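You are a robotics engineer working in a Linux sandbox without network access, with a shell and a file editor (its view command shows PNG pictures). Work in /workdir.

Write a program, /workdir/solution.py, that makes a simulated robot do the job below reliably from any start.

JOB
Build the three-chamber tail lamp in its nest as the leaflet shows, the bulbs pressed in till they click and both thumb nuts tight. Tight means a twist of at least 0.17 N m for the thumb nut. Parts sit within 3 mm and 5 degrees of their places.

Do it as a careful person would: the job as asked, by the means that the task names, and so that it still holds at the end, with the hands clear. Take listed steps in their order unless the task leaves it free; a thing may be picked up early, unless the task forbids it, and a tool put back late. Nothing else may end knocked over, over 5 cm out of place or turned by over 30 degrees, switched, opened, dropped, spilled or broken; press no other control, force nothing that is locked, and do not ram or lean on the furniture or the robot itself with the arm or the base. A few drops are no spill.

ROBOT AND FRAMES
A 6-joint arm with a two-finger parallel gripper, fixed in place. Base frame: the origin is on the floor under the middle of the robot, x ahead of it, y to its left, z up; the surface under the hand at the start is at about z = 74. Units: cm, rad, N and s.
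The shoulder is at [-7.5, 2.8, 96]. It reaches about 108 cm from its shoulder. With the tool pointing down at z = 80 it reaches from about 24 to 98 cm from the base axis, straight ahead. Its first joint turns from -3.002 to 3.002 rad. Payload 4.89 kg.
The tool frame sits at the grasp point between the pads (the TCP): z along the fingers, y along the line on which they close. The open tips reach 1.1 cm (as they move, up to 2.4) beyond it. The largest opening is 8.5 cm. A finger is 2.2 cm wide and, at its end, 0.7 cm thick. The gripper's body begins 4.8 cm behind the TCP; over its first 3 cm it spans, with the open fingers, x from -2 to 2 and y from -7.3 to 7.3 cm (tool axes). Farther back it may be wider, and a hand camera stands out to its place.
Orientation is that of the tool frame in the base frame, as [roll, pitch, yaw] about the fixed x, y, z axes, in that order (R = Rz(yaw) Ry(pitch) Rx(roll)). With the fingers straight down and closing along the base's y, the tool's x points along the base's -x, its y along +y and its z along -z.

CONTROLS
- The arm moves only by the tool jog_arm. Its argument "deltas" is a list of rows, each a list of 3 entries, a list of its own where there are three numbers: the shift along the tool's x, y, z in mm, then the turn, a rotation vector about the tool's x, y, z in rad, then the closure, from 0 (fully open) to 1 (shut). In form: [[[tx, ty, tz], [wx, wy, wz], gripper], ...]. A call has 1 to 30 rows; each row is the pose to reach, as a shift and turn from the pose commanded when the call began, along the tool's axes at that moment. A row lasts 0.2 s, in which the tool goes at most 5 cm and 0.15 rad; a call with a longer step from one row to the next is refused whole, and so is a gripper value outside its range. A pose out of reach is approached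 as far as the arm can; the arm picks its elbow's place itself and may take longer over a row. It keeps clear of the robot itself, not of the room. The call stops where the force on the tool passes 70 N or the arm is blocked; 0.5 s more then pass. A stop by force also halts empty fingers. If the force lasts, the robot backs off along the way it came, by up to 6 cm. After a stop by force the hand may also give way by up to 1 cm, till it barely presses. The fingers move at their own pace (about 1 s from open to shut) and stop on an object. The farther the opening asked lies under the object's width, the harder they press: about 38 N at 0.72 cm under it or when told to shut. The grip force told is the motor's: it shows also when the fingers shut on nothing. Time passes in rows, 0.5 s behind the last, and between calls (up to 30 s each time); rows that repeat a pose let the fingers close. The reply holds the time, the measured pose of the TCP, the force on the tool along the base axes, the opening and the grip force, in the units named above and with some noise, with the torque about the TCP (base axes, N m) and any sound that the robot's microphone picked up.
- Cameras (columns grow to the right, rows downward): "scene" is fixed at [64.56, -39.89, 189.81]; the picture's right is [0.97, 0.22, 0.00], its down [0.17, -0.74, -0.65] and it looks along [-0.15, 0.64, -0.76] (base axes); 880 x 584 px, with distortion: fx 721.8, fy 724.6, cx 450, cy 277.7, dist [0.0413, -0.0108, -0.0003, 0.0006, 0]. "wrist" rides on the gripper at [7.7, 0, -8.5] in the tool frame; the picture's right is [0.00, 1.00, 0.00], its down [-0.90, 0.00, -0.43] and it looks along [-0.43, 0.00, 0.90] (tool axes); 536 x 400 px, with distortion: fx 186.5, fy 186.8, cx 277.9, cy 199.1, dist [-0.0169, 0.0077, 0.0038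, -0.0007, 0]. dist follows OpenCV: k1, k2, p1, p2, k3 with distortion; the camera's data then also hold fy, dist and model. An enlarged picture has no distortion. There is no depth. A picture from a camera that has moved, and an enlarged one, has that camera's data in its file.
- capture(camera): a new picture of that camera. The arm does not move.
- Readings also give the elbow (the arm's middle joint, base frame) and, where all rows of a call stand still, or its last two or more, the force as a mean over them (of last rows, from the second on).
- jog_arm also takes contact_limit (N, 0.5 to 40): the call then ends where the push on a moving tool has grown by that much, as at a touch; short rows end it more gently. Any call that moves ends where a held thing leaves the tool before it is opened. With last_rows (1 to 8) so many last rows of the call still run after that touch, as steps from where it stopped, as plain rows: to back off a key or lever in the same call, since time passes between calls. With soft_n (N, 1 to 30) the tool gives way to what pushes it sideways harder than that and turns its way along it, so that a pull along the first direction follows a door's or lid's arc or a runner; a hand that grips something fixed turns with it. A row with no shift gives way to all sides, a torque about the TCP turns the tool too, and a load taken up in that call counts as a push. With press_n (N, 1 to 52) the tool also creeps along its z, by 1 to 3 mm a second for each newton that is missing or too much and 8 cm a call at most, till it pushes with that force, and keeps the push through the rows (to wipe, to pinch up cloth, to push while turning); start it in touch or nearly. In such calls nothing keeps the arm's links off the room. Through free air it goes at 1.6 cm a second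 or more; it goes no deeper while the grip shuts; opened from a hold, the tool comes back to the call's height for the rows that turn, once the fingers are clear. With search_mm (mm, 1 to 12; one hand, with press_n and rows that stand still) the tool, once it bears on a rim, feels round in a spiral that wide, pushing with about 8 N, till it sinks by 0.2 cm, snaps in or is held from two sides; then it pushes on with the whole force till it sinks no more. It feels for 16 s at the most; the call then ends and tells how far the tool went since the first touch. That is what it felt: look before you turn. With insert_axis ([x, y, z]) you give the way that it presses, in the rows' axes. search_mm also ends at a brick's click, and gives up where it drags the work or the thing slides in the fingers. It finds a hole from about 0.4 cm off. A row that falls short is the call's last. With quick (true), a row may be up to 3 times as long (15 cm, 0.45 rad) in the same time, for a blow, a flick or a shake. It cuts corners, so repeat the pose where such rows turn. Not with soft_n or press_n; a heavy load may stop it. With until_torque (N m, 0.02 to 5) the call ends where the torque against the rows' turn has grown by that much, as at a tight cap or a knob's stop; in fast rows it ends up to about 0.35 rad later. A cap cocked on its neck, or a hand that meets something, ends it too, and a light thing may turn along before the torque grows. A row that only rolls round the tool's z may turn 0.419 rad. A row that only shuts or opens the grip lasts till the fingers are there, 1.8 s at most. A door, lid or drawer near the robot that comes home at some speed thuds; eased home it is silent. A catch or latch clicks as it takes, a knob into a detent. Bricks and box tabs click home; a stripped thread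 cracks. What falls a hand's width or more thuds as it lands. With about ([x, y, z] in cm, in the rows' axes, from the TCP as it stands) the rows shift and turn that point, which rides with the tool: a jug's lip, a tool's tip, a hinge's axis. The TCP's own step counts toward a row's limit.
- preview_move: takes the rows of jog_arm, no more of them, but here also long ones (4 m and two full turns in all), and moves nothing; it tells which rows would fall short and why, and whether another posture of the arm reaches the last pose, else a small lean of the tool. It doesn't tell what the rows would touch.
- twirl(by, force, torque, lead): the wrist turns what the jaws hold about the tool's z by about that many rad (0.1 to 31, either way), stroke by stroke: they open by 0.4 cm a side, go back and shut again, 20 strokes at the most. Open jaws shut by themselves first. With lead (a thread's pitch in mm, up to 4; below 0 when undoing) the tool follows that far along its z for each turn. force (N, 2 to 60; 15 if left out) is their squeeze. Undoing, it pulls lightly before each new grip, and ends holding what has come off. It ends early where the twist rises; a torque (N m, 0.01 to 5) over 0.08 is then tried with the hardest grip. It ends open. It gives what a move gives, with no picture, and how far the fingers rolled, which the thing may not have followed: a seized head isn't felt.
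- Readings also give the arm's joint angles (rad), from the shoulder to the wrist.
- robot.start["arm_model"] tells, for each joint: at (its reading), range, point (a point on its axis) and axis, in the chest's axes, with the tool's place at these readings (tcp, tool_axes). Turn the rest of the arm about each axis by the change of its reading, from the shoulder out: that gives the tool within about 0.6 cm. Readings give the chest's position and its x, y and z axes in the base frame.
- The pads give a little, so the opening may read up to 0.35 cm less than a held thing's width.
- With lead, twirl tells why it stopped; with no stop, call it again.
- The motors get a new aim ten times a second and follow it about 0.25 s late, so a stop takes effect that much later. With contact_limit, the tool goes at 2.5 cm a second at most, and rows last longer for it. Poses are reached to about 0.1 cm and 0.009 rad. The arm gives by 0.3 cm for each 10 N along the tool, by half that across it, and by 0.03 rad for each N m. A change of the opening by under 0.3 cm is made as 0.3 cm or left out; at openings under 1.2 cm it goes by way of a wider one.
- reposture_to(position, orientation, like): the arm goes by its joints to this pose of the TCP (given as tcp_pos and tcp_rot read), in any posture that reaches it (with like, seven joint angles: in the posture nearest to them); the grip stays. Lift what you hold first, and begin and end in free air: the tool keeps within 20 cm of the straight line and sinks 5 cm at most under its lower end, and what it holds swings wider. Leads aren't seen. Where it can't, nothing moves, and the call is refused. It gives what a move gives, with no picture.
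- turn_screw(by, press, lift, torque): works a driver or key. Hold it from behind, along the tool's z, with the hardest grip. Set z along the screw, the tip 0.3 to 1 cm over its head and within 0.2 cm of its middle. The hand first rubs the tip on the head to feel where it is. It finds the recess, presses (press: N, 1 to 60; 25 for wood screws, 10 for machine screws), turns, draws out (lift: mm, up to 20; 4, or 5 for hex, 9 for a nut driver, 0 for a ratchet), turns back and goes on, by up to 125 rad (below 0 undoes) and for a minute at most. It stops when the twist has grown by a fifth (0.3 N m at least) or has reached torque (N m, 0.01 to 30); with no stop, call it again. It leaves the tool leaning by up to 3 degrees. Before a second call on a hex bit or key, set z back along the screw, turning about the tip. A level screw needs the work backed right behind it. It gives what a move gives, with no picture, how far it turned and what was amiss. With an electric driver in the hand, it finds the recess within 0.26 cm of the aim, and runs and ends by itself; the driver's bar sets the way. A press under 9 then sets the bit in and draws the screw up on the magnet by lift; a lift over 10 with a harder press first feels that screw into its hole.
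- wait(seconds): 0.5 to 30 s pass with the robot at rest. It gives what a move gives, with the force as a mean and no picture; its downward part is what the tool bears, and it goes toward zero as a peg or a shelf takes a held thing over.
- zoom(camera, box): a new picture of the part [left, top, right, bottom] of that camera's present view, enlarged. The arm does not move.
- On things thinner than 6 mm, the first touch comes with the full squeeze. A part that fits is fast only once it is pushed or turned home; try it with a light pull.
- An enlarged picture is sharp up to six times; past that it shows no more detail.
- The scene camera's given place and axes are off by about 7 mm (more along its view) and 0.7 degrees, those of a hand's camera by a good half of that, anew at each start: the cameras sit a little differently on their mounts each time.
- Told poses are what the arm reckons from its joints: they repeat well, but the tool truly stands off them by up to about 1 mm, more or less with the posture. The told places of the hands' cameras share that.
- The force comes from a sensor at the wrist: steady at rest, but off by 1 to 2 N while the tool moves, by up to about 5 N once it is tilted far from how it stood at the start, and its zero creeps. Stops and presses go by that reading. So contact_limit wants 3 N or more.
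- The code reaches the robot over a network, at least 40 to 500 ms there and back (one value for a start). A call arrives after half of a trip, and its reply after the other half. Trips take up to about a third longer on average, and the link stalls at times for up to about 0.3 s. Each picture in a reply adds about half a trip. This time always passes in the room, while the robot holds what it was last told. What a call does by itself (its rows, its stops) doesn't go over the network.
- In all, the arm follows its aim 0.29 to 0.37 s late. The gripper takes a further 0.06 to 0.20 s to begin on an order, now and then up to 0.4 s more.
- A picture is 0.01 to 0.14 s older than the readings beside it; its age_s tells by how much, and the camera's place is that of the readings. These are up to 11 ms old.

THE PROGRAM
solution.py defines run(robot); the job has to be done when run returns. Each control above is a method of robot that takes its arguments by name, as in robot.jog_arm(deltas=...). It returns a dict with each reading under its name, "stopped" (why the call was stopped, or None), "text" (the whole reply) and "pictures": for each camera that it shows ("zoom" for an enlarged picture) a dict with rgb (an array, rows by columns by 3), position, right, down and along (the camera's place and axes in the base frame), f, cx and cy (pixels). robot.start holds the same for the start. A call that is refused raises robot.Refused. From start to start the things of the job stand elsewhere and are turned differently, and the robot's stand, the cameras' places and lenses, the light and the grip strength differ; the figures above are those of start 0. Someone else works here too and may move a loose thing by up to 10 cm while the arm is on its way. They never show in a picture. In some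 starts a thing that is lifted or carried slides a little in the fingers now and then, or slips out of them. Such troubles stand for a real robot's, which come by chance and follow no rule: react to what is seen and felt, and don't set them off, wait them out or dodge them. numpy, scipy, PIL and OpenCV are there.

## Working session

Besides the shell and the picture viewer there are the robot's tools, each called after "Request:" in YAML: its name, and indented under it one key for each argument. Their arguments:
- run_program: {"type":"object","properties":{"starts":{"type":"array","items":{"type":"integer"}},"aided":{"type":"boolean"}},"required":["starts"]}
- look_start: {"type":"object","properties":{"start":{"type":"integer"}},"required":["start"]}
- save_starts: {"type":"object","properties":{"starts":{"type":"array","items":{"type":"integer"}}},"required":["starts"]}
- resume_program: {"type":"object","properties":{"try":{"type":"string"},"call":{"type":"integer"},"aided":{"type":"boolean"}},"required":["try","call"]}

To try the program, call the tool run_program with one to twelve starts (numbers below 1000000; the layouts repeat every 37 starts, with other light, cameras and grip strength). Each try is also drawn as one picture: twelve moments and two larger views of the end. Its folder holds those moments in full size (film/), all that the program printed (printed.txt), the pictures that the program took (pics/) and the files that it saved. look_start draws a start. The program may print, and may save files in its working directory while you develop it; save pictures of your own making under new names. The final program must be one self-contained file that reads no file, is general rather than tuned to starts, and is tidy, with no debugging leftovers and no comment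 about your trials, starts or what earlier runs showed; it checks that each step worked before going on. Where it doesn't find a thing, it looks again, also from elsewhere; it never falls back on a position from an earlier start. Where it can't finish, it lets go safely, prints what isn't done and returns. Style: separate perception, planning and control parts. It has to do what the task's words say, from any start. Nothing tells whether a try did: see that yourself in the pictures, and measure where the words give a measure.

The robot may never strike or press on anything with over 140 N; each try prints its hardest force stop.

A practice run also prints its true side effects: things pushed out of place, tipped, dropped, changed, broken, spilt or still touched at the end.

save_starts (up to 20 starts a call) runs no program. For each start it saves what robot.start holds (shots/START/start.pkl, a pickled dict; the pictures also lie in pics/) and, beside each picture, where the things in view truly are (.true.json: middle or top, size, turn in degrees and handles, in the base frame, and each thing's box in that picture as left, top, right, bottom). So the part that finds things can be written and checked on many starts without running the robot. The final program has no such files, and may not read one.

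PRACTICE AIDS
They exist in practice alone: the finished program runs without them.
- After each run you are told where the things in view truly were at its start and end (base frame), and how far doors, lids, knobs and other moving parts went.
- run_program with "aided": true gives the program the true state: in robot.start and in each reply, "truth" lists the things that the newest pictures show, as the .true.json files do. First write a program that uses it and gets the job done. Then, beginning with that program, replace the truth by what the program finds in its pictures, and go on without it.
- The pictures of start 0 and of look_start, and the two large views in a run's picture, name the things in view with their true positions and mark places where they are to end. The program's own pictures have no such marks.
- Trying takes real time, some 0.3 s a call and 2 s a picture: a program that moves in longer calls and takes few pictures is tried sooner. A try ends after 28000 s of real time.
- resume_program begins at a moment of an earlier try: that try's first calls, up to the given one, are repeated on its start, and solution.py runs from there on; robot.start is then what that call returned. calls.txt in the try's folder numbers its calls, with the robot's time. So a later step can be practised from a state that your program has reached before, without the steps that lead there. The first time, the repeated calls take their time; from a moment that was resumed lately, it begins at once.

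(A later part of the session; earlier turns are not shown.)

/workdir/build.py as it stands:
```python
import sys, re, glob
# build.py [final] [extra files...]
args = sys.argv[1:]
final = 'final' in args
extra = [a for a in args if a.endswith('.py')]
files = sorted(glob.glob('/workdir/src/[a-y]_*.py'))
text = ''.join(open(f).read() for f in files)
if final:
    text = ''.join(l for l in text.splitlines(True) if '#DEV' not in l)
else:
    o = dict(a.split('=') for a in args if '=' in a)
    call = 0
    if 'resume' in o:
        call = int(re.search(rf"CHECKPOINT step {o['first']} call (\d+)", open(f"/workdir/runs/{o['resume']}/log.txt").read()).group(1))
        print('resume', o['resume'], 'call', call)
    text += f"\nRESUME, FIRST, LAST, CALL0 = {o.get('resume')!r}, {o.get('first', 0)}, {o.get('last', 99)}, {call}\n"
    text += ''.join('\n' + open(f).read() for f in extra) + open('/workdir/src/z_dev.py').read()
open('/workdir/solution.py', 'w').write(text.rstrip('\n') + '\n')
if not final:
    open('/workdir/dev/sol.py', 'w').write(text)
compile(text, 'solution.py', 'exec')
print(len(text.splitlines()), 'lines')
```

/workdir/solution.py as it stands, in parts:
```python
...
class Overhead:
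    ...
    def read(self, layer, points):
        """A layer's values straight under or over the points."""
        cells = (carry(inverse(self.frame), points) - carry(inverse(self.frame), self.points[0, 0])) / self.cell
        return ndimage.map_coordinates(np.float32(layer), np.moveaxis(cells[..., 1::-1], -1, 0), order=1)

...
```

```bash
cd /workdir && cat src/g_handle.py src/h_build.py
```

```text
# ======================================================================================
# The job: taking and setting down
# ======================================================================================

class Handler:
    """Takes parts from the bench, keeps track of them in the hand, and sets them down."""
    SQUEEZE = 0.5

    def __init__(self, work):
        self.work, self.arm = work, work.arm
        self.width = 0.0

    def planner(self, obstacles=None):
        work = self.work
        return GraspPlanner(work.kinematics, work.obstacles() if obstacles is None else obstacles, work.table_z)

    def fetch(self, thing, targets):
        """Takes a part so that it can go to one of the targets; it is shifted or righted first if need be."""
        work = self.work
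        for shifts in range(6):
            thing = work.find(thing.kind, thing.colour) if shifts else thing
            planner = self.planner(work.obstacles(thing))
            grasp = (planner.direct(thing, targets) or planner.any_grasp(thing)
                     or self.planner(work.solids(thing)).any_grasp(thing))
            if grasp is None:
                self.drag(thing)
                continue
            self.pick(thing, grasp)
            if grasp.final and self.planner().landing(thing.kind, work.hold, self.width, targets)[0] is not None:
                return
            self.park(targets)
        raise Setback("no hold was found from which it goes to its seat")

    def drag(self, thing):
        """Draws a part that the fingers cannot get round into the open, with their tips set on it."""
        work, arm = self.work, self.arm
        pose, way = self.planner(work.obstacles(thing)).dragging(thing)
        if pose is None:
            raise Setback("there is no room for the fingers at it")
        dbg("drag", thing.name, brief(pose), way)  #DEV
        arm.asked_opening = 0
        work.travel(shifted(pose, UP * 3))
        arm.grip(0)
        thing.pose = shifted(thing.pose, way)
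        work.lose(thing)
        arm.feel(make_pose((*pose[:2, 3], work.table_z + tip_reach(0)), pose[:3, :3]), 3, 0.15)
        arm.slide(way, 3)
        arm.shift(UP * GraspPlanner.LIFT)

    def pick(self, thing, grasp):
        work, arm = self.work, self.arm
        dbg("pick", thing.name, brief(grasp.pose), "open", grasp.opening, "final", grasp.final, "cost", grasp.cost)  #DEV
        arm.asked_opening = grasp.opening
        work.travel(backed(grasp.pose, GraspPlanner.LIFT))
        arm.grip(grasp.opening)
        view = work.close_up(thing)
        pose, support = fit_pose(thing.shape, [view], thing.pose, (0.2, 0.2, 0.02, 0.01, 0.01, 0.05), reach=0.3)
        dbg("pre-grasp", brief(pose), round(support, 2), "moved", pose[:3, 3] - thing.position)  #DEV
        show("pre " + thing.name, [view], [(thing.shape, pose)])  #DEV
        if support < 0.5 or flat_distance(pose[:3, 3], thing.position) > 0.4:
            if thing.position[2] > work.table_z + REST_HEIGHT + 0.5 and thing.kind in work.upset:
                work.lose(thing)
            raise Setback("it is no longer where it was seen")
        goal = pose @ inverse(thing.pose) @ grasp.pose
        goal = make_pose((*goal[:2, 3], grasp.pose[2, 3]),
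                         rot_z(turn_vector(goal[:3, :3] @ grasp.pose[:3, :3].T)[2]) @ grasp.pose[:3, :3])
        thing.pose = pose
        arm.move(backed(goal, GraspPlanner.LIFT))
        touched = arm.feel(goal, 5, 0.25)
        if arm.pose[2, 3] > goal[2, 3] + (0.25 if touched else 0.4):
            arm.move(backed(goal, GraspPlanner.LIFT))
            work.lose(thing)
            raise Setback("the fingers met something on their way down")
        if touched:
            arm.shift(UP * 0.1)
        arm.grip(grasp.width - self.SQUEEZE)
        self.width = grasp.width
        if not self.gripping():
            self.let_go()
            work.lose(thing)
            raise Setback("the fingers did not close on it")
        work.uncover(thing)
        work.held, work.hold = thing, inverse(goal) @ thing.pose
        work.hold[(0, 2), 3] = (inverse(arm.pose) @ thing.pose)[(0, 2), 3]
        arm.shift(UP * GraspPlanner.LIFT, 0.9)
        self.inspect(0.2)

    def gripping(self):
        return max(self.width - self.SQUEEZE, 0) + 0.1 < self.arm.opening < self.width + 0.3

    def check_grip(self):
        if not self.gripping():
            raise Setback("it has slipped out of the fingers")

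    def inspect(self, leeway=0.07):
        """Measures how the held part sits in the fingers."""
        work, thing = self.work, self.work.held
        self.check_grip()
        thing.pose = self.arm.pose @ work.hold
        view = work.close_up(thing)
        thing.pose = view.tool @ work.hold
        dump(f"held{_shots[0] + 1}", (thing, view, work.nest))  #DEV
        pose, support = fit_held(thing, view, leeway)
        dbg("in hand", thing.name, round(support, 2))  #DEV
        show("held " + thing.name, [view], [(thing.shape, pose)])  #DEV
        if support < 0.45:
            raise Setback("it does not show in the fingers as it should")
        thing.pose, work.hold = pose, inverse(view.tool) @ pose

    def tool_for(self, pose, rise=0.0):
        """The tool's pose that holds the part this far over a pose."""
        return shifted(pose, UP * rise) @ inverse(self.work.hold)

    def height_over(self, target):
        return float((self.arm.pose @ self.work.hold)[2, 3] - target[2, 3])

    def hover(self, targets):
        """Carries the held part over the best of the targets and lines it up; returns that target."""
        kind = self.work.held.kind
        target = self.planner().landing(kind, self.work.hold, self.width, targets)[0]
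        if target is None:
            raise Setback("it cannot be set down as it is held")
        self.work.travel(self.tool_for(target, HOVER_HEIGHTS[kind] + 0.5))
        self.inspect()
        self.arm.settle(self.tool_for(target, HOVER_HEIGHTS[kind]))
        return target

    def lower(self, target, height, step=0.15):
        """Lowers the held part to a height over the target, or till it touches; returns the height reached."""
        self.arm.feel(self.tool_for(target, height), 4, step)
        self.check_grip()
        dbg("lowered to", round(self.height_over(target), 3), "force", self.arm.force, self.arm.reading["ft_torque"])  #DEV
        return self.height_over(target)

    def ease_down(self, target, height, enough, step=0.15):
        """Lowers the held part into its seat; if it stops over the height enough, it feels round for the way in."""
        if self.lower(target, height, step) > enough:
            self.arm.press(4, search_mm=3)
            self.check_grip()
            dbg("searched", round(self.height_over(target), 3), (inverse(target) @ self.arm.pose @ self.work.hold)[:2, 3])  #DEV
            if self.height_over(target) > enough:
                raise Setback("it does not go into its seat")

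    def let_go(self):
        """Opens a little and rises clear of the part."""
        work, arm = self.work, self.arm
        if work.held:
            work.held.pose = arm.pose @ work.hold
        work.held = None
        arm.grip(min(max(arm.opening, self.width) + 2 * GraspPlanner.RELEASE_GAP, FULL_OPENING))
        arm.move(backed(arm.pose, GraspPlanner.LIFT), 0.9)

    def park(self, targets):
        """Lays the held part on a free spot of the mat, from where it can be taken better."""
        work, thing = self.work, self.work.held
        spots = work.mat_points * (1, 1, 0) + UP * work.table_z
        easy = work.kinematics.points[0] + 62 * work.kinematics.outward(thing.position)
        spots = sorted(spots, key=lambda spot: flat_distance(spot, easy) + 0.3 * flat_distance(spot, thing.position))
        target = self.planner().parking(thing.kind, work.hold, self.width, spots, targets)
        if target is None:
            self.put_aside()
            return
        dbg("park", brief(target))  #DEV
        self.lower(self.hover([target]), -0.2 if thing.kind in PLATES else -0.05)
        self.let_go()
        if thing.kind in work.upset:
            work.lose(thing)

    def put_aside(self):
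        """Sets the held part down by feel on the nearest free spot of the mat, however it sits in the fingers."""
        work, arm, thing = self.work, self.arm, self.work.held
        here = arm.pose @ work.hold
        room = Clearance(work.obstacles(), -np.inf)
        outline = carry(here, outer_points(thing.kind)) - here[:3, 3]
        lowest = min(outline[:, 2].min(), carry(arm.pose, Clearance.hand(arm.opening)[:, :3])[:, 2].min() - here[2, 3])
        spots = work.mat_points * (1, 1, 0) + UP * (work.table_z - lowest)
        spots = sorted(spots, key=lambda spot: flat_distance(spot, here[:3, 3]))
        goals = (shifted(arm.pose, spot - here[:3, 3]) for spot in spots if room.of_points(spot + outline) > 2.5)
        goals = [shifted(goal, UP * 3) for goal in itertools.islice(goals, 40)]
        arm.feel(shifted(work.travel(*goals), -UP * 3), 4, 0.15)
        self.let_go()
        work.lose(thing)

    def recover(self):
        """After a setback: rises clear of everything, and notes where a part that is gone was last held."""
        work, arm = self.work, self.arm
        if work.held and not self.gripping():
            work.held.pose = arm.pose @ work.hold
            work.lose(work.held)
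            work.held = None
        arm.unload()
        self.rise(13)

    def rise(self, height):
        """Takes the tool straight up to this height over the bench, if it is lower."""
        rise = self.work.table_z + height - self.arm.pose[2, 3]
        if rise > 0:
            self.arm.feel(shifted(self.arm.pose, UP * rise), 15)


# ======================================================================================
# The job: the lamp, step by step
# ======================================================================================

@dataclass
class Step:
    """One part of the leaflet, with its place along the nest."""
    kind: str
    colour: str = ""
    x: float = 0.0
    part: Thing = None

    @property
    def name(self):
        return f"{self.colour} {self.kind} at {self.x:+.0f} cm".strip()


def leaflet_steps():
    """The steps in their order; the first nut is tried once more after the second."""
    nuts = [Step("nut", "", x) for x in STUDS]
    return [Step("reflector"),
            *[Step("bulb", "orange" if colour == "orange" else "clear", x) for colour, x in CHAMBERS.items()],
            Step("gasket"),
            *[Step("lens", colour, x) for colour, x in CHAMBERS.items()],
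            Step("bezel"),
            *nuts, nuts[0]]


class Assembly:
    """Brings each part to its seat, makes it fast there and checks that it is."""
    ATTEMPTS = 8
    TWIST = 0.25
    # Where the fingertips press on the long parts, and how high these points lie over the nest's plate.
    PRESS_POINTS = {"reflector": (7.9, POCKET_FLOOR + 1.6), "bezel": (9.9, BEZEL_TOP)}

    def __init__(self, work):
        self.work, self.arm = work, work.arm
        self.handler = Handler(work)

    def seat(self, step):
        return self.work.on_nest(step.x, 0, SEAT_HEIGHTS[step.kind])

    def persist(self, name, action):
        """Tries an action till it works. A fit that breaks down on a poor picture counts as a setback too."""
        for attempt in range(self.ATTEMPTS):
            try:
                if attempt:
                    self.handler.recover()
                return action(attempt)
            except (Setback, ValueError, QhullError, cv2.error) as setback:
                print(f"{name}: {setback}")
                dbg("SETBACK", name, setback)  #DEV
        raise Impasse(f"{name}: every try has failed")

    def prepare(self):
        self.persist("finding the nest", lambda _: self.work.get_bearings())
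        self.persist("measuring the nest", lambda _: self.work.calibrate())
        self.persist("looking over the bench", lambda _: self.work.survey(MAIN_STATIONS))
        self.persist("looking at the nest", lambda _: self.work.watch_nest())

    def do(self, step):
        def attempt_step(attempt):
            if step.part is None:
                self.place(step, attempt)
            {"bulb": self.snap_in, "nut": self.tighten}.get(step.kind, self.bed_down)(step)

        self.persist(step.name, attempt_step)

    def withdraw(self):
        """Sets down whatever is still held and takes the hand clear of the work."""
        def attempt_withdrawal(_):
            self.handler.recover()
            if self.work.held:
                self.handler.put_aside()
            self.handler.rise(25)

        self.persist("clearing the hand", attempt_withdrawal)

    def place(self, step, attempt):
        """Gets the part started in its seat.

        On every other attempt a part that is still held is taken anew. One that has fallen into its seat is
        left there to be pressed down, unless that has not helped for a while.
        """
        work, handler = self.work, self.handler
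        targets = seat_poses(step.kind, self.seat(step))
        if work.held and attempt % 2 == 0:
            handler.put_aside()
        target = None
        if not work.held:
            part = work.find(step.kind, step.colour)
            target = seat_under(part, targets) if attempt % 4 < 3 else None
            dbg("lies over its seat", brief(inverse(target) @ part.pose)) if target is not None else 0  #DEV
            if target is None:
                handler.fetch(part, targets)
        if target is None:
            part, target = work.held, handler.hover(targets)
            {"bulb": self.insert_bulb, "gasket": self.insert_gasket, "bezel": self.insert_bezel,
             "nut": self.insert_nut}.get(step.kind, self.insert_loose_fit)(target)
            handler.let_go()
        part.pose, part.fitted, step.part = target, True, part
        work.nest.kind = "nest"

    def insert_loose_fit(self, target):
        self.handler.ease_down(target, -0.15, 0.18)

    def insert_bezel(self, target):
        """The bezel goes over the lenses first, then over the studs."""
        self.handler.ease_down(target, 1.6, 1.75, step=0.1)
        self.handler.ease_down(target, -0.15, 0.18)

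    def insert_gasket(self, target):
        """The gasket fits tightly round the reflector's cups, so it is only set on their rims here."""
        self.handler.ease_down(target, 0.9, 1.4)

    def insert_bulb(self, target):
        """The slanted fingers have to stay over the cup, so the bulb slides the last bit by itself."""
        self.arm.settle(self.handler.tool_for(target, BLADE_LENGTH + 0.3))
        self.handler.ease_down(target, 0.3, 0.45, step=0.05)

    def insert_nut(self, target):
        """The nut's neck goes over the stud before the thread begins."""
        self.arm.settle(self.handler.tool_for(target, STUD_TOP - BEZEL_TOP + 0.3))
        self.handler.ease_down(target, 0.55, 0.85, step=0.05)

    def reject(self, step, why):
        """The part is not in its seat after all: it has to be sought and taken again."""
        self.work.lose(step.part)
        step.part = None
        raise Setback(why)

    def touch(self, point, opening=0.0):
        """Sets the fingertips down on a point, or astride it along the nest; returns the height where they touch."""
        arm = self.arm
        along = heading(self.work.nest.pose[:3, 0])
        poses = [make_pose(point + UP * bearing_reach(opening), hand_down(along + quarter * np.pi / 2))
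                 for quarter in ((1, 3) if opening else range(4))]
        poses.sort(key=lambda pose: -np.trace(pose[:3, :3].T @ arm.pose[:3, :3]))
        arm.asked_opening = opening
        over = self.work.travel(*[shifted(pose, UP * 3.5) for pose in poses])
        arm.grip(opening)
        arm.settle(shifted(over, -UP * 0.5))
        arm.feel(shifted(over, -UP * 4.1), 4, 0.1)
        dbg("touch at", round(self.height_over(point), 3))  #DEV
        return self.height_over(point)

    def height_over(self, point):
        return float(self.arm.pose[2, 3] - bearing_reach(self.arm.asked_opening) - point[2])

    def push(self, point, forces, done, wobbles=()):
        """Presses on what the fingertips touch with one force after the other till done() holds, then lifts them."""
        for force, wobble in itertools.zip_longest(forces, wobbles, fillvalue=0):
            self.arm.press(force, point, wobble)
            dbg("pressed", force, round(self.height_over(point), 3), self.arm.clicks)  #DEV
            if done():
                break
        self.arm.lift_off(3)

    def press_gasket(self):
        """Works the gasket over the cups and the collars, with a finger on either side of the middle cup."""
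        point = self.work.on_nest(0, 0, GASKET_TOP)[:3, 3]
        if self.touch(point, 4.6) < 2.0:
            self.push(point, (15, 25, 16, 25, 40, 52), lambda: self.height_over(point) < 0.1,
                      wobbles=(0, 0.25, 0.35, 0.35, 0.25))

    def tamp(self, kind):
        """Presses down both ends of a long part lightly."""
        x, z = self.PRESS_POINTS[kind]
        for side in (-1, 1):
            point = self.work.on_nest(side * x, 0, z)[:3, 3]
            if self.touch(point) < 2.5:
                self.push(point, (6, 12), lambda: self.height_over(point) < 0.1)

    def bed_down(self, step):
        """Makes sure that a part lies flat in its seat."""
        if step.kind == "gasket":
            self.press_gasket()
        if self.work.sits(step.part):
            return
        if step.kind == "gasket":
            self.press_gasket()
        elif step.kind in self.PRESS_POINTS:
            self.tamp(step.kind)
        if not self.work.sits(step.part):
            self.reject(step, "it does not lie in its seat")

    def snap_in(self, step):
        """Presses the bulb that stands in its socket till it clicks."""
        crown = step.part.position + UP * BULB_CROWN
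        clicks = self.arm.clicks
        for _ in range(2):
            if not -0.25 < self.touch(crown) < 0.5:
                self.arm.shift(UP * 3)
                break
            self.push(crown, (12, 22, 32, 42, 52), lambda: self.arm.clicks > clicks)
            if self.arm.clicks > clicks:
                self.work.watch_nest()
                return
        self.reject(step, "it did not click into its socket")

    def tighten(self, step):
        """Runs the nut down till the twist holds. The hand wanders as it twirls, so it is centred for each turn."""
        arm = self.arm
        top = step.part.position + UP * NUT_HEIGHT
        if not -0.25 < self.touch(top) < 1.0:
            arm.shift(UP * 3)
            self.reject(step, "it is not on its stud")
        arm.shift(UP * 1)
        upright = swing(arm.pose[:3, 2], -UP) @ arm.pose[:3, :3]
        grip = make_pose(step.part.position + UP * (0.5 + tip_reach(2.3)), upright)
        arm.grip(3.3)
        for _ in range(14):
            arm.settle(self.work.travel(grip))
            tight = arm.twirl(by=2 * np.pi, force=15, torque=self.TWIST, lead=THREAD_PITCH_MM)
            arm.grip(3.3)
            if tight:
                break
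        else:
            raise Setback("it does not come tight")
        arm.shift(UP * 3)
        height = self.touch(top)
        arm.shift(UP * 3)
        if height > 0.2:
            raise Setback("it has come tight over its seat")
        self.work.watch_nest()


def run(robot):
    job = Assembly(Workplace(robot))
    steps = leaflet_steps()
    try:
        job.prepare()
        while steps:
            job.do(steps[0])
            steps.pop(0)
        print(f"The lamp is built: {job.arm.clicks} clicks were heard, and both nuts hold {job.TWIST} N m.")
    except Impasse as impasse:
        print(f"Stopped at {impasse}. Not done: {', '.join(dict.fromkeys(step.name for step in steps))}.")
    with contextlib.suppress(Impasse):
        job.withdraw()
```

```bash
cd /workdir && cat src/e_ctl.py; cat > dev/unused.py <<'EOF'
import ast,re,sys
t=open('/workdir/solution.py').read()
tree=ast.parse(t)
names=set()
for n in ast.walk(tree):
    if isinstance(n,(ast.FunctionDef,ast.ClassDef)): names.add(n.name)
for n in tree.body:
    if isinstance(n,ast.Assign):
        for x in n.targets:
            for y in ast.walk(x):
                if isinstance(y,ast.Name): names.add(y.id)
    if isinstance(n,(ast.Import,ast.ImportFrom)):
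        for a in n.names: names.add(a.asname or a.name)
    if isinstance(n,ast.ClassDef):
        for m in n.body:
            if isinstance(m,ast.Assign):
                for x in m.targets:
                    for y in ast.walk(x):
                        if isinstance(y,ast.Name): names.add(y.id)
for n in sorted(names):
    if len(re.findall(r'\b'+n+r'\b',t))<2 and not n.startswith('__'): print('unused',n)
# unused locals / params
for f in ast.walk(tree):
    if isinstance(f,ast.FunctionDef):
        st={x.id for x in ast.walk(f) if isinstance(x,ast.Name) and isinstance(x.ctx,ast.Store)}|{a.arg for a in f.args.args}
        ld={x.id for x in ast.walk(f) if isinstance(x,ast.Name) and isinstance(x.ctx,ast.Load)}
        for u in st-ld-{'_','self'}: print('local',f.name,u)
EOF
python3 dev/unused.py
```

```text
# ======================================================================================
# Control
# ======================================================================================

class Setback(Exception):
    """A step did not work out; it may be tried again."""


class Impasse(Exception):
    """The job cannot go on."""


def ask(robot, control, **arguments):
    try:
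        return getattr(robot, control)(**arguments)
    except robot.Refused as refusal:
        raise Setback(f"the robot refused: {refusal}") from refusal


class Arm:
    """Moves the tool to poses in the base frame and keeps the newest readings."""
    MAX_ROWS = 30
    GIVE = 0.035

    def __init__(self, robot):
        self.robot = robot
        self.asked_opening = FULL_OPENING
        self.clicks = 0
        self.note(robot.start)

    def note(self, reading):
        self.reading = reading
        self.clicks += any(sound in reading["text"].partition("heard")[2] for sound in ("snap", "click"))
        self.pose = make_pose(reading["tcp_pos"], Rotation.from_euler("xyz", reading["tcp_rot"]).as_matrix())

    @property
    def opening(self):
        return float(np.clip(self.reading["grip_width"], 0, FULL_OPENING))

    @property
    def force(self):
        return np.array(self.reading["ft_force"], float)

    def jog(self, poses, **options):
        """One call through the poses; tells why it stopped, or None."""
        here = inverse(self.pose)
        closure = float(np.clip(1 - self.asked_opening / FULL_OPENING, 0, 1))
        steps = [here @ pose for pose in poses]
        rows = [[(10 * step[:3, 3]).tolist(), turn_vector(step[:3, :3]).tolist(), closure] for step in steps]
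        self.note(ask(self.robot, "jog_arm", deltas=rows, **options))
        return self.reading["stopped"]

    def follow(self, poses):
        """Goes along a way through free air."""
        for first in range(0, len(poses), self.MAX_ROWS):
            stop = self.jog(poses[first:first + self.MAX_ROWS])
            if stop:
                raise Setback(f"the move was stopped: {stop}")

    def line(self, goal, step=1.5):
        turning = np.linalg.norm(turn_vector(self.pose[:3, :3].T @ goal[:3, :3]))
        count = max(np.linalg.norm(goal[:3, 3] - self.pose[:3, 3]) / step, turning / 0.1, 1)
        return straight(self.pose, goal, int(np.ceil(count)))

    def move(self, goal, step=1.5):
        self.follow(self.line(goal, step) + [goal])

    def shift(self, offset, step=1.5):
        self.move(shifted(self.pose, offset), step)

    def settle(self, goal):
        """Moves to the goal; the joints stick and slip, so a miss to the side is worth another try or two."""
        self.move(goal)
        for _ in range(3):
            if flat_distance(self.pose[:3, 3], goal[:3, 3]) < 0.05:
                break
            self.jog(straight(self.pose, goal, 3)[1:2] * 2)

    def feel(self, goal, limit, step=0.3):
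        """Goes straight to the goal unless something pushes back by limit N; tells whether it was stopped."""
        step = max(step, np.linalg.norm(goal[:3, 3] - self.pose[:3, 3]) / (self.MAX_ROWS - 2))
        return bool(self.jog(self.line(goal, step) + [goal], contact_limit=limit))

    def press(self, force, spot=None, wobble=0.0, **options):
        """Pushes down with this force. The tool, which gives sideways under load, stays over the spot or circles it."""
        pose = self.pose if spot is None else make_pose((*spot[:2], self.pose[2, 3]), self.pose[:3, :3])
        circling = [shifted(pose, wobble * level(row * np.pi / 6)) for row in range(18 if wobble else 0)]
        return self.jog(circling + [pose] * 8, press_n=force, insert_axis=(-self.pose[2, :3]).tolist(), **options)

    def slide(self, offset, force):
        """Moves sideways while pushing down with this force; it ends where something stands in the way."""
        self.jog(self.line(shifted(self.pose, offset), 0.25), press_n=force, contact_limit=15,
                 insert_axis=(-self.pose[2, :3]).tolist())

    def unload(self):
        """Takes back the push that a press has left."""
        for _ in range(3):
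            if self.force[2] > 4:
                self.jog([shifted(self.pose, UP * self.GIVE * self.force[2])] * 2)

    def lift_off(self, height):
        """Rises from a press. The robot may halt once as the fingers part from the work."""
        self.unload()
        goal = shifted(self.pose, UP * height)
        if self.jog(self.line(goal) + [goal]):
            self.move(goal)

    def grip(self, opening):
        self.asked_opening = float(np.clip(opening, 0, FULL_OPENING))
        self.jog([self.pose] * 3)

    def twirl(self, **options):
        """Turns what stands between the jaws; tells whether the twist has risen to the torque."""
        self.note(ask(self.robot, "twirl", **options))
        self.asked_opening = self.opening
        return "twist" in (self.reading["stopped"] or "")


class Cameras:
    """Takes pictures. The hand camera's views carry the calibrated mount and the hand's own outline."""

    def __init__(self, robot, arm):
        self.robot, self.arm = robot, arm
        self.mount = np.eye(4)
        self.wide = View(robot.start["pictures"]["wrist"])
        self.tool_in_camera = inverse(self.wide.told) @ arm.pose

    def wrist(self, box=None):
        if box is None:
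            picture = ask(self.robot, "capture", camera="wrist")["pictures"]["wrist"]
        else:
            picture = ask(self.robot, "zoom", camera="wrist", box=np.rint(box).astype(int).tolist())["pictures"]["zoom"]
        view = View(picture, self.mount)
        view.tool = self.arm.pose = view.told @ self.tool_in_camera
        view.blockers = [solid.at(view.tool) for solid in hand_solids(self.arm.opening)[:7]]
        return view

    def close_up(self, points, most=6.0):
        """An enlarged picture from the hand's camera that holds these points."""
        self.wide.pose = self.arm.pose @ CAMERA_IN_TOOL @ self.mount
        size = self.wide.size
        pixels = np.clip(self.wide.project(points), 0, size)
        half = size / 2 * np.clip(((np.ptp(pixels, axis=0) + 10) / size).max(), 1 / most, 1)
        middle = np.clip((pixels.min(0) + pixels.max(0)) / 2, half, size - half)
        return self.wrist(np.r_[middle - half, middle + half])

    def panorama(self):
        """Two enlarged pictures of the band over the fingers."""
        width, height = self.wide.size * 0.57
        return [self.wrist((left, 0, left + width, height)) for left in (0, self.wide.size[0] - width)]

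    def scene(self):
        return View(ask(self.robot, "capture", camera="scene")["pictures"]["scene"])


unused run
```

Request:
run_program:
  starts: [100,102,98,103,113,116,119,124,127,129]

```text
start 100: the program ran to its end; ended at 1471 s after 569 calls; force stops 0; side effects: none; picture: runs/039_start100/film.png
truly, at the start (base frame, cm): triple reflector middle [58.3, 63.6, 74.8], turned -47.0 degrees; lamp gasket middle [31.1, 76.2, 75.6], turned 49.0 degrees; lamp bezel middle [77.4, 40.6, 75.8], turned 26.0 degrees; orange lens middle [56.9, 29.3, 75.8], turned -170.0 degrees; red lens middle [70.1, 50.4, 75.8], turned -160.0 degrees; white lens middle [73.5, 14.7, 75.8], turned 39.0 degrees; orange wedge bulb middle [34.5, 67.7, 75.0], turned 0.0 degrees; clear wedge bulb middle [49.7, 73.7, 75.0], turned -69.0 degrees; clear wedge bulb middle [12.7, 84.6, 75.0], turned 104.0 degrees; thumb nut middle [85.9, 17.4, 74.8], turned 86.0 degrees; thumb nut middle [86.3, 32.6, 74.8], turned -109.0 degrees; lamp housing middle [52.3, 52.3, 77.5], turned -45.0 degrees
truly, at the end (base frame, cm): lamp gasket middle [52.3, 52.5, 77.4], turned -45.0 degrees; lamp bezel middle [52.2, 52.4, 78.3], turned -45.0 degrees; orange lens middle [48.0, 56.6, 79.4], turned -136.0 degrees; red lens middle [52.3, 52.4, 79.4], turned 175.0 degrees; white lens middle [56.6, 48.2, 79.4], turned 40.0 degrees; thumb nut middle [60.7, 44.0, 79.6], turned 99.0 degrees; thumb nut middle [43.9, 60.7, 79.6], turned -95.0 degrees; lamp housing middle [52.3, 52.4, 77.5], turned -45.0 degrees; blue parts rest middle [77.4, 40.6, 74.7], turned -64.0 degrees; leaflet middle [68.8, 79.2, 87.3], turned -45.0 degrees
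reflector at +0 cm: it does not go into its seat
white lens at +6 cm: it is no longer where it was seen
white lens at +6 cm: the move was stopped: stopped in row 7: the held thing left the tool; the commanded pose is now the measured one
The lamp is built: 3 clicks were heard, and both nuts hold 0.25 N m.

start 102: the program ran to its end; ended at 1422 s after 543 calls; force stops 0; side effects: none; picture: runs/039_start102/film.png
truly, at the start (base frame, cm): triple reflector middle [47.8, 63.7, 74.8], turned -158.0 degrees; lamp gasket middle [36.0, 67.8, 75.6], turned 47.0 degrees; lamp bezel middle [80.5, 29.1, 75.8], turned 48.0 degrees; orange lens middle [96.6, 25.8, 75.8], turned 135.0 degrees; red lens middle [61.9, 25.9, 75.8], turned -60.0 degrees; white lens middle [58.3, 39.4, 75.8], turned 88.0 degrees; orange wedge bulb middle [43.8, 55.4, 75.0], turned 109.0 degrees; clear wedge bulb middle [38.3, 88.2, 75.0], turned -32.0 degrees; clear wedge bulb middle [25.5, 78.2, 75.0], turned 79.0 degrees; thumb nut middle [103.6, 35.0, 74.8], turned -67.0 degrees; thumb nut middle [87.9, 22.7, 74.8], turned -84.0 degrees; yellow parts rest middle [36.0, 67.8, 74.7], turned -43.0 degrees
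truly, at the end (base frame, cm): lamp gasket middle [62.9, 48.7, 77.4], turned -45.0 degrees; lamp bezel middle [63.0, 48.8, 78.3], turned -45.0 degrees; orange lens middle [58.7, 53.0, 79.4], turned 151.0 degrees; red lens middle [63.0, 48.8, 79.4], turned -87.0 degrees; white lens middle [67.2, 44.6, 79.4], turned 64.0 degrees; thumb nut middle [71.3, 40.5, 79.6], turned -100.0 degrees; thumb nut middle [54.6, 57.1, 79.6], turned -39.0 degrees; lamp housing middle [63.0, 48.8, 77.5], turned -45.0 degrees; blue parts rest middle [80.5, 29.1, 74.7], turned -42.0 degrees; leaflet middle [87.1, 59.3, 87.3], turned -42.0 degrees
The lamp is built: 3 clicks were heard, and both nuts hold 0.25 N m.

start 98: the program ran to its end; ended at 1399 s after 522 calls; force stops 0; side effects: none; picture: runs/039_start98/film.png
truly, at the start (base frame, cm): triple reflector middle [38.4, 67.3, 74.8], turned 40.0 degrees; lamp gasket middle [25.4, 71.9, 75.6], turned 39.0 degrees; lamp bezel middle [61.1, 25.7, 75.8], turned 42.0 degrees; orange lens middle [85.8, 35.1, 75.8], turned -175.0 degrees; red lens middle [84.8, 17.4, 75.8], turned -82.0 degrees; white lens middle [39.1, 32.9, 75.8], turned -70.0 degrees; orange wedge bulb middle [32.6, 58.1, 75.0], turned -175.0 degrees; clear wedge bulb middle [49.5, 69.2, 75.0], turned 168.0 degrees; clear wedge bulb middle [24.5, 51.1, 75.0], turned -97.0 degrees; thumb nut middle [71.6, 22.5, 74.8], turned 18.0 degrees; thumb nut middle [82.9, 9.4, 74.8], turned -166.0 degrees; blue parts rest middle [61.1, 25.7, 74.7], turned -48.0 degrees; lamp housing middle [48.8, 48.8, 77.5], turned -45.0 degrees
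truly, at the end (base frame, cm): lamp gasket middle [48.8, 48.8, 77.4], turned -45.0 degrees; lamp bezel middle [48.8, 48.8, 78.3], turned -45.0 degrees; orange lens middle [44.6, 53.0, 79.4], turned -146.0 degrees; red lens middle [48.8, 48.8, 79.4], turned -84.0 degrees; white lens middle [53.1, 44.5, 79.4], turned -101.0 degrees; thumb nut middle [40.5, 57.1, 79.6], turned 23.0 degrees; thumb nut middle [57.2, 40.5, 79.6], turned -150.0 degrees; lamp housing middle [48.8, 48.8, 77.5], turned -45.0 degrees; blue parts rest middle [61.1, 25.7, 74.7], turned -48.0 degrees; leaflet middle [71.0, 72.7, 87.3], turned -56.0 degrees
red lens at +0 cm: it is no longer where it was seen
The lamp is built: 3 clicks were heard, and both nuts hold 0.25 N m.

start 103: the program ran to its end; ended at 1387 s after 549 calls; force stops 0; side effects: none; picture: runs/039_start103/film.png
truly, at the start (base frame, cm): triple reflector middle [46.3, 60.5, 74.8], turned -123.0 degrees; lamp gasket middle [36.4, 67.5, 75.6], turned 45.0 degrees; lamp bezel middle [81.4, 27.7, 75.8], turned 49.0 degrees; orange lens middle [70.6, 48.1, 75.8], turned 170.0 degrees; red lens middle [52.4, 31.0, 75.8], turned -136.0 degrees; white lens middle [106.0, 34.1, 75.8], turned 103.0 degrees; orange wedge bulb middle [20.9, 70.3, 75.0], turned -94.0 degrees; clear wedge bulb middle [41.1, 85.2, 75.0], turned 172.0 degrees; clear wedge bulb middle [31.5, 84.8, 75.0], turned -86.0 degrees; thumb nut middle [65.3, 22.3, 74.8], turned 96.0 degrees; thumb nut middle [58.1, 20.4, 74.8], turned 64.0 degrees
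truly, at the end (base frame, cm): lamp gasket middle [59.3, 45.2, 77.4], turned -45.0 degrees; lamp bezel middle [59.5, 45.3, 78.3], turned -45.0 degrees; orange lens middle [55.1, 49.5, 79.4], turned 168.0 degrees; red lens middle [59.4, 45.2, 79.4], turned -177.0 degrees; white lens middle [63.7, 41.0, 79.4], turned -2.0 degrees; thumb nut middle [51.0, 53.5, 79.6], turned 90.0 degrees; thumb nut middle [67.8, 36.9, 79.6], turned 69.0 degrees; lamp housing middle [59.4, 45.2, 77.5], turned -45.0 degrees; blue parts rest middle [81.4, 27.7, 74.7], turned -41.0 degrees; leaflet middle [71.0, 71.8, 87.3], turned -42.0 degrees
red lens at +0 cm: the move was stopped: stopped in row 7: the held thing left the tool; the commanded pose is now the measured one
The lamp is built: 3 clicks were heard, and both nuts hold 0.25 N m.

start 113: the program ran to its end; ended at 1341 s after 544 calls; force stops 0; side effects: none; picture: runs/039_start113/film.png
truly, at the start (base frame, cm): triple reflector middle [24.0, 55.7, 74.8], turned 93.0 degrees; lamp gasket middle [23.0, 76.6, 75.6], turned 47.0 degrees; lamp bezel middle [58.6, 37.9, 75.8], turned 52.0 degrees; orange lens middle [89.1, 29.0, 75.8], turned 40.0 degrees; red lens middle [78.2, 13.2, 75.8], turned -52.0 degrees; white lens middle [65.4, 30.0, 75.8], turned 149.0 degrees; orange wedge bulb middle [42.2, 67.7, 75.0], turned 118.0 degrees; clear wedge bulb middle [35.7, 77.9, 75.0], turned -61.0 degrees; clear wedge bulb middle [32.5, 66.5, 75.0], turned 119.0 degrees; thumb nut middle [39.5, 38.0, 74.8], turned -172.0 degrees; thumb nut middle [67.0, 19.3, 74.8], turned 89.0 degrees; blue parts rest middle [58.6, 37.9, 74.7], turned -38.0 degrees
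truly, at the end (base frame, cm): lamp gasket middle [45.3, 52.4, 77.4], turned -45.0 degrees; lamp bezel middle [45.3, 52.3, 78.3], turned -45.0 degrees; orange lens middle [41.0, 56.6, 79.4], turned 65.0 degrees; red lens middle [45.3, 52.4, 79.4], turned -51.0 degrees; white lens middle [49.5, 48.1, 79.4], turned 127.0 degrees; thumb nut middle [36.9, 60.7, 79.6], turned -158.0 degrees; thumb nut middle [53.6, 44.1, 79.6], turned 100.0 degrees; lamp housing middle [45.2, 52.4, 77.5], turned -45.0 degrees; blue parts rest middle [58.6, 37.9, 74.7], turned -38.0 degrees; leaflet middle [71.4, 64.4, 87.3], turned -54.0 degrees
red lens at +0 cm: it is no longer where it was seen
The lamp is built: 3 clicks were heard, and both nuts hold 0.25 N m.

start 116: the program ran to its end; ended at 1540 s after 626 calls; force stops 0; side effects: none; picture: runs/039_start116/film.png
truly, at the start (base frame, cm): triple reflector middle [30.1, 49.9, 74.8], turned 105.0 degrees; lamp gasket middle [20.7, 67.0, 75.6], turned 72.0 degrees; lamp bezel middle [56.6, 27.5, 75.8], turned 73.0 degrees; orange lens middle [65.3, 46.8, 75.8], turned -72.0 degrees; red lens middle [79.7, 29.4, 75.8], turned 40.0 degrees; white lens middle [46.8, 38.4, 75.8], turned 73.0 degrees; orange wedge bulb middle [5.0, 79.3, 75.3], turned 115.0 degrees; clear wedge bulb middle [30.3, 89.1, 75.0], turned -178.0 degrees; clear wedge bulb middle [44.1, 66.2, 75.0], turned -170.0 degrees; thumb nut middle [72.8, 15.5, 74.8], turned -53.0 degrees; thumb nut middle [68.6, 11.8, 74.8], turned -16.0 degrees; lamp housing middle [45.2, 52.3, 77.5], turned -45.0 degrees; blue parts rest middle [56.6, 27.5, 74.7], turned -17.0 degrees; yellow parts rest middle [20.7, 67.0, 74.7], turned -18.0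 degrees
truly, at the end (base frame, cm): lamp gasket middle [45.3, 52.3, 77.4], turned -45.0 degrees; lamp bezel middle [45.4, 52.3, 78.3], turned -45.0 degrees; orange lens middle [41.1, 56.6, 79.4], turned -123.0 degrees; red lens middle [45.3, 52.3, 79.4], turned 39.0 degrees; white lens middle [49.6, 48.1, 79.4], turned 46.0 degrees; thumb nut middle [36.9, 60.7, 79.6], turned -14.0 degrees; thumb nut middle [53.6, 44.0, 79.6], turned 11.0 degrees; lamp housing middle [45.3, 52.3, 77.5], turned -45.0 degrees; blue parts rest middle [56.6, 27.5, 74.7], turned -17.0 degrees; leaflet middle [68.3, 72.3, 87.3], turned -61.0 degrees
orange lens at -6 cm: it does not go into its seat
orange lens at -6 cm: it does not go into its seat
bezel at +0 cm: it does not go into its seat
The lamp is built: 3 clicks were heard, and both nuts hold 0.25 N m.

start 119: the program ran to its end; ended at 1261 s after 498 calls; force stops 0; side effects: none; picture: runs/039_start119/film.png
truly, at the start (base frame, cm): triple reflector middle [34.7, 34.2, 74.8], turned 44.0 degrees; lamp gasket middle [16.3, 63.2, 75.6], turned 68.0 degrees; lamp bezel middle [58.7, 30.8, 75.8], turned 48.0 degrees; orange lens middle [38.4, 26.0, 75.8], turned -61.0 degrees; red lens middle [45.6, 62.4, 75.8], turned -145.0 degrees; white lens middle [70.9, 28.9, 75.8], turned 136.0 degrees; orange wedge bulb middle [22.4, 53.8, 75.0], turned -44.0 degrees; clear wedge bulb middle [5.5, 71.3, 75.0], turned -141.0 degrees; clear wedge bulb middle [38.8, 65.3, 75.0], turned -166.0 degrees; thumb nut middle [62.2, 17.2, 74.8], turned -39.0 degrees; thumb nut middle [62.7, 45.7, 74.8], turned -108.0 degrees; yellow parts rest middle [16.3, 63.2, 74.7], turned -22.0 degrees; bulb rack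 middle [14.5, 80.3, 75.0], turned -45.0 degrees; lamp housing middle [41.7, 48.8, 77.5], turned -45.0 degrees
truly, at the end (base frame, cm): lamp gasket middle [41.7, 48.9, 77.4], turned -45.0 degrees; lamp bezel middle [41.7, 48.8, 78.3], turned -45.0 degrees; orange lens middle [37.4, 53.1, 79.4], turned -30.0 degrees; red lens middle [41.7, 48.8, 79.4], turned 170.0 degrees; white lens middle [45.9, 44.6, 79.4], turned 121.0 degrees; thumb nut middle [50.1, 40.5, 79.6], turned -21.0 degrees; thumb nut middle [33.3, 57.1, 79.6], turned -102.0 degrees; lamp housing middle [41.7, 48.8, 77.5], turned -45.0 degrees; blue parts rest middle [58.7, 30.8, 74.7], turned -42.0 degrees; leaflet middle [66.8, 69.3, 87.3], turned -54.0 degrees
The lamp is built: 3 clicks were heard, and both nuts hold 0.25 N m.

start 124: the program ran to its end; ended at 1556 s after 567 calls; force stops 0; side effects: none; picture: runs/039_start124/film.png
truly, at the start (base frame, cm): triple reflector middle [36.6, 47.2, 74.8], turned -25.0 degrees; lamp gasket middle [38.4, 76.9, 75.6], turned 51.0 degrees; lamp bezel middle [67.8, 23.7, 75.8], turned 53.0 degrees; orange lens middle [71.2, 45.0, 75.8], turned 14.0 degrees; red lens middle [92.3, 45.5, 75.8], turned -2.0 degrees; white lens middle [77.2, 12.1, 75.8], turned 77.0 degrees; orange wedge bulb middle [26.5, 56.5, 75.0], turned -88.0 degrees; clear wedge bulb middle [30.1, 89.1, 75.0], turned 163.0 degrees; clear wedge bulb middle [24.3, 87.9, 75.0], turned 98.0 degrees; thumb nut middle [100.6, 34.0, 74.8], turned -94.0 degrees; thumb nut middle [84.6, 21.6, 74.8], turned 10.0 degrees
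truly, at the end (base frame, cm): lamp gasket middle [55.9, 48.8, 77.4], turned -45.0 degrees; lamp bezel middle [56.0, 48.7, 78.3], turned -45.0 degrees; orange lens middle [51.8, 53.0, 79.4], turned 26.0 degrees; red lens middle [56.0, 48.7, 79.4], turned -91.0 degrees; white lens middle [60.2, 44.5, 79.4], turned 78.0 degrees; thumb nut middle [64.3, 40.4, 79.6], turned -169.0 degrees; thumb nut middle [47.6, 57.1, 79.6], turned 50.0 degrees; lamp housing middle [55.9, 48.8, 77.5], turned -45.0 degrees; blue parts rest middle [67.8, 23.7, 74.7], turned -37.0 degrees; leaflet middle [76.9, 68.9, 87.3], turned -49.0 degrees
The lamp is built: 3 clicks were heard, and both nuts hold 0.25 N m.

start 127: the program ran to its end; ended at 1488 s after 583 calls; force stops 0; side effects: none; picture: runs/039_start127/film.png
truly, at the start (base frame, cm): triple reflector middle [56.1, 18.2, 74.8], turned 10.0 degrees; lamp gasket middle [56.3, 31.2, 75.6], turned 10.0 degrees; lamp bezel middle [62.8, -29.6, 75.8], turned 7.0 degrees; orange lens middle [50.6, -58.1, 75.8], turned 141.0 degrees; red lens middle [81.3, -40.1, 75.8], turned 173.0 degrees; white lens middle [62.4, -51.0, 75.8], turned 144.0 degrees; orange wedge bulb middle [66.0, 46.4, 75.0], turned -134.0 degrees; clear wedge bulb middle [66.5, 39.0, 75.0], turned 47.0 degrees; clear wedge bulb middle [76.2, 32.6, 75.0], turned -105.0 degrees; thumb nut middle [45.1, -35.1, 74.8], turned 126.0 degrees; thumb nut middle [45.9, -28.8, 74.8], turned 152.0 degrees; yellow parts rest middle [56.3, 31.2, 74.7], turned -80.0 degrees; bulb rack middle [58.1, 41.2, 75.0], turned -80.0 degrees
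truly, at the end (base frame, cm): lamp gasket middle [59.1, -4.9, 77.4], turned -90.0 degrees; lamp bezel middle [59.0, -5.0, 78.3], turned -90.0 degrees; orange lens middle [59.0, 1.0, 79.4], turned -160.0 degrees; red lens middle [59.1, -5.0, 79.4], turned -159.0 degrees; white lens middle [59.1, -10.9, 79.4], turned 141.0 degrees; thumb nut middle [59.0, -16.8, 79.6], turned 145.0 degrees; thumb nut middle [59.0, 6.8, 79.6], turned 166.0 degrees; lamp housing middle [59.0, -5.0, 77.5], turned -90.0 degrees; blue parts rest middle [62.8, -29.6, 74.7], turned -83.0 degrees; leaflet middle [90.9, -12.4, 87.3], turned -89.0 degrees
The lamp is built: 3 clicks were heard, and both nuts hold 0.25 N m.

start 129: the program ran to its end; ended at 1401 s after 497 calls; force stops 0; side effects: none; picture: runs/039_start129/film.png
truly, at the start (base frame, cm): triple reflector middle [25.6, 50.6, 74.8], turned -140.0 degrees; lamp gasket middle [23.2, 62.0, 75.6], turned 45.0 degrees; lamp bezel middle [65.5, 23.4, 75.8], turned 50.0 degrees; orange lens middle [71.0, 1.0, 75.8], turned -167.0 degrees; red lens middle [47.6, 25.3, 75.8], turned -168.0 degrees; white lens middle [68.0, 12.6, 75.8], turned -121.0 degrees; orange wedge bulb middle [45.2, 64.7, 75.0], turned 16.0 degrees; clear wedge bulb middle [41.2, 68.9, 75.0], turned 31.0 degrees; clear wedge bulb middle [26.7, 39.1, 75.0], turned -51.0 degrees; thumb nut middle [48.6, 12.8, 74.8], turned -109.0 degrees; thumb nut middle [77.1, 14.6, 74.8], turned 46.0 degrees; yellow parts rest middle [23.2, 62.0, 74.7], turned -45.0 degrees; bulb rack middle [21.6, 73.2, 75.0], turned -45.0 degrees
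truly, at the end (base frame, cm): lamp gasket middle [48.9, 41.8, 77.4], turned -45.0 degrees; lamp bezel middle [48.8, 41.8, 78.3], turned -45.0 degrees; orange lens middle [44.6, 46.0, 79.4], turned -113.0 degrees; red lens middle [48.8, 41.8, 79.4], turned 178.0 degrees; white lens middle [53.1, 37.6, 79.4], turned -121.0 degrees; thumb nut middle [40.4, 50.1, 79.6], turned -77.0 degrees; thumb nut middle [57.2, 33.4, 79.6], turned 52.0 degrees; lamp housing middle [48.8, 41.8, 77.5], turned -45.0 degrees; blue parts rest middle [65.5, 23.4, 74.7], turned -40.0 degrees; leaflet middle [72.0, 56.3, 87.3], turned -44.0 degrees
clear bulb at +6 cm: there is no clear way
The lamp is built: 3 clicks were heard, and both nuts hold 0.25 N m.
```

```bash
cd /workdir && md5sum solution.py && cp solution.py dev/final_039.py && python3 build.py final && md5sum solution.py && ls runs | tail -11 && ls runs/039_start116 && grep -h -i -E "twirl" runs/039_start116/calls.txt | tail -4
```

```text
b1df57b91e41e1d74961fd85cf89f2d4  solution.py
2396 lines
b1df57b91e41e1d74961fd85cf89f2d4  solution.py
038_start64
039_start100
039_start102
039_start103
039_start113
039_start116
039_start119
039_start124
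039_start127
039_start129
039_start98
calls.txt
film
film.png
pics
printed.txt
solution.py
574 1406.2 s twirl
578 1439.9 s twirl
582 1457.0 s twirl
610 1515.3 s twirl
```

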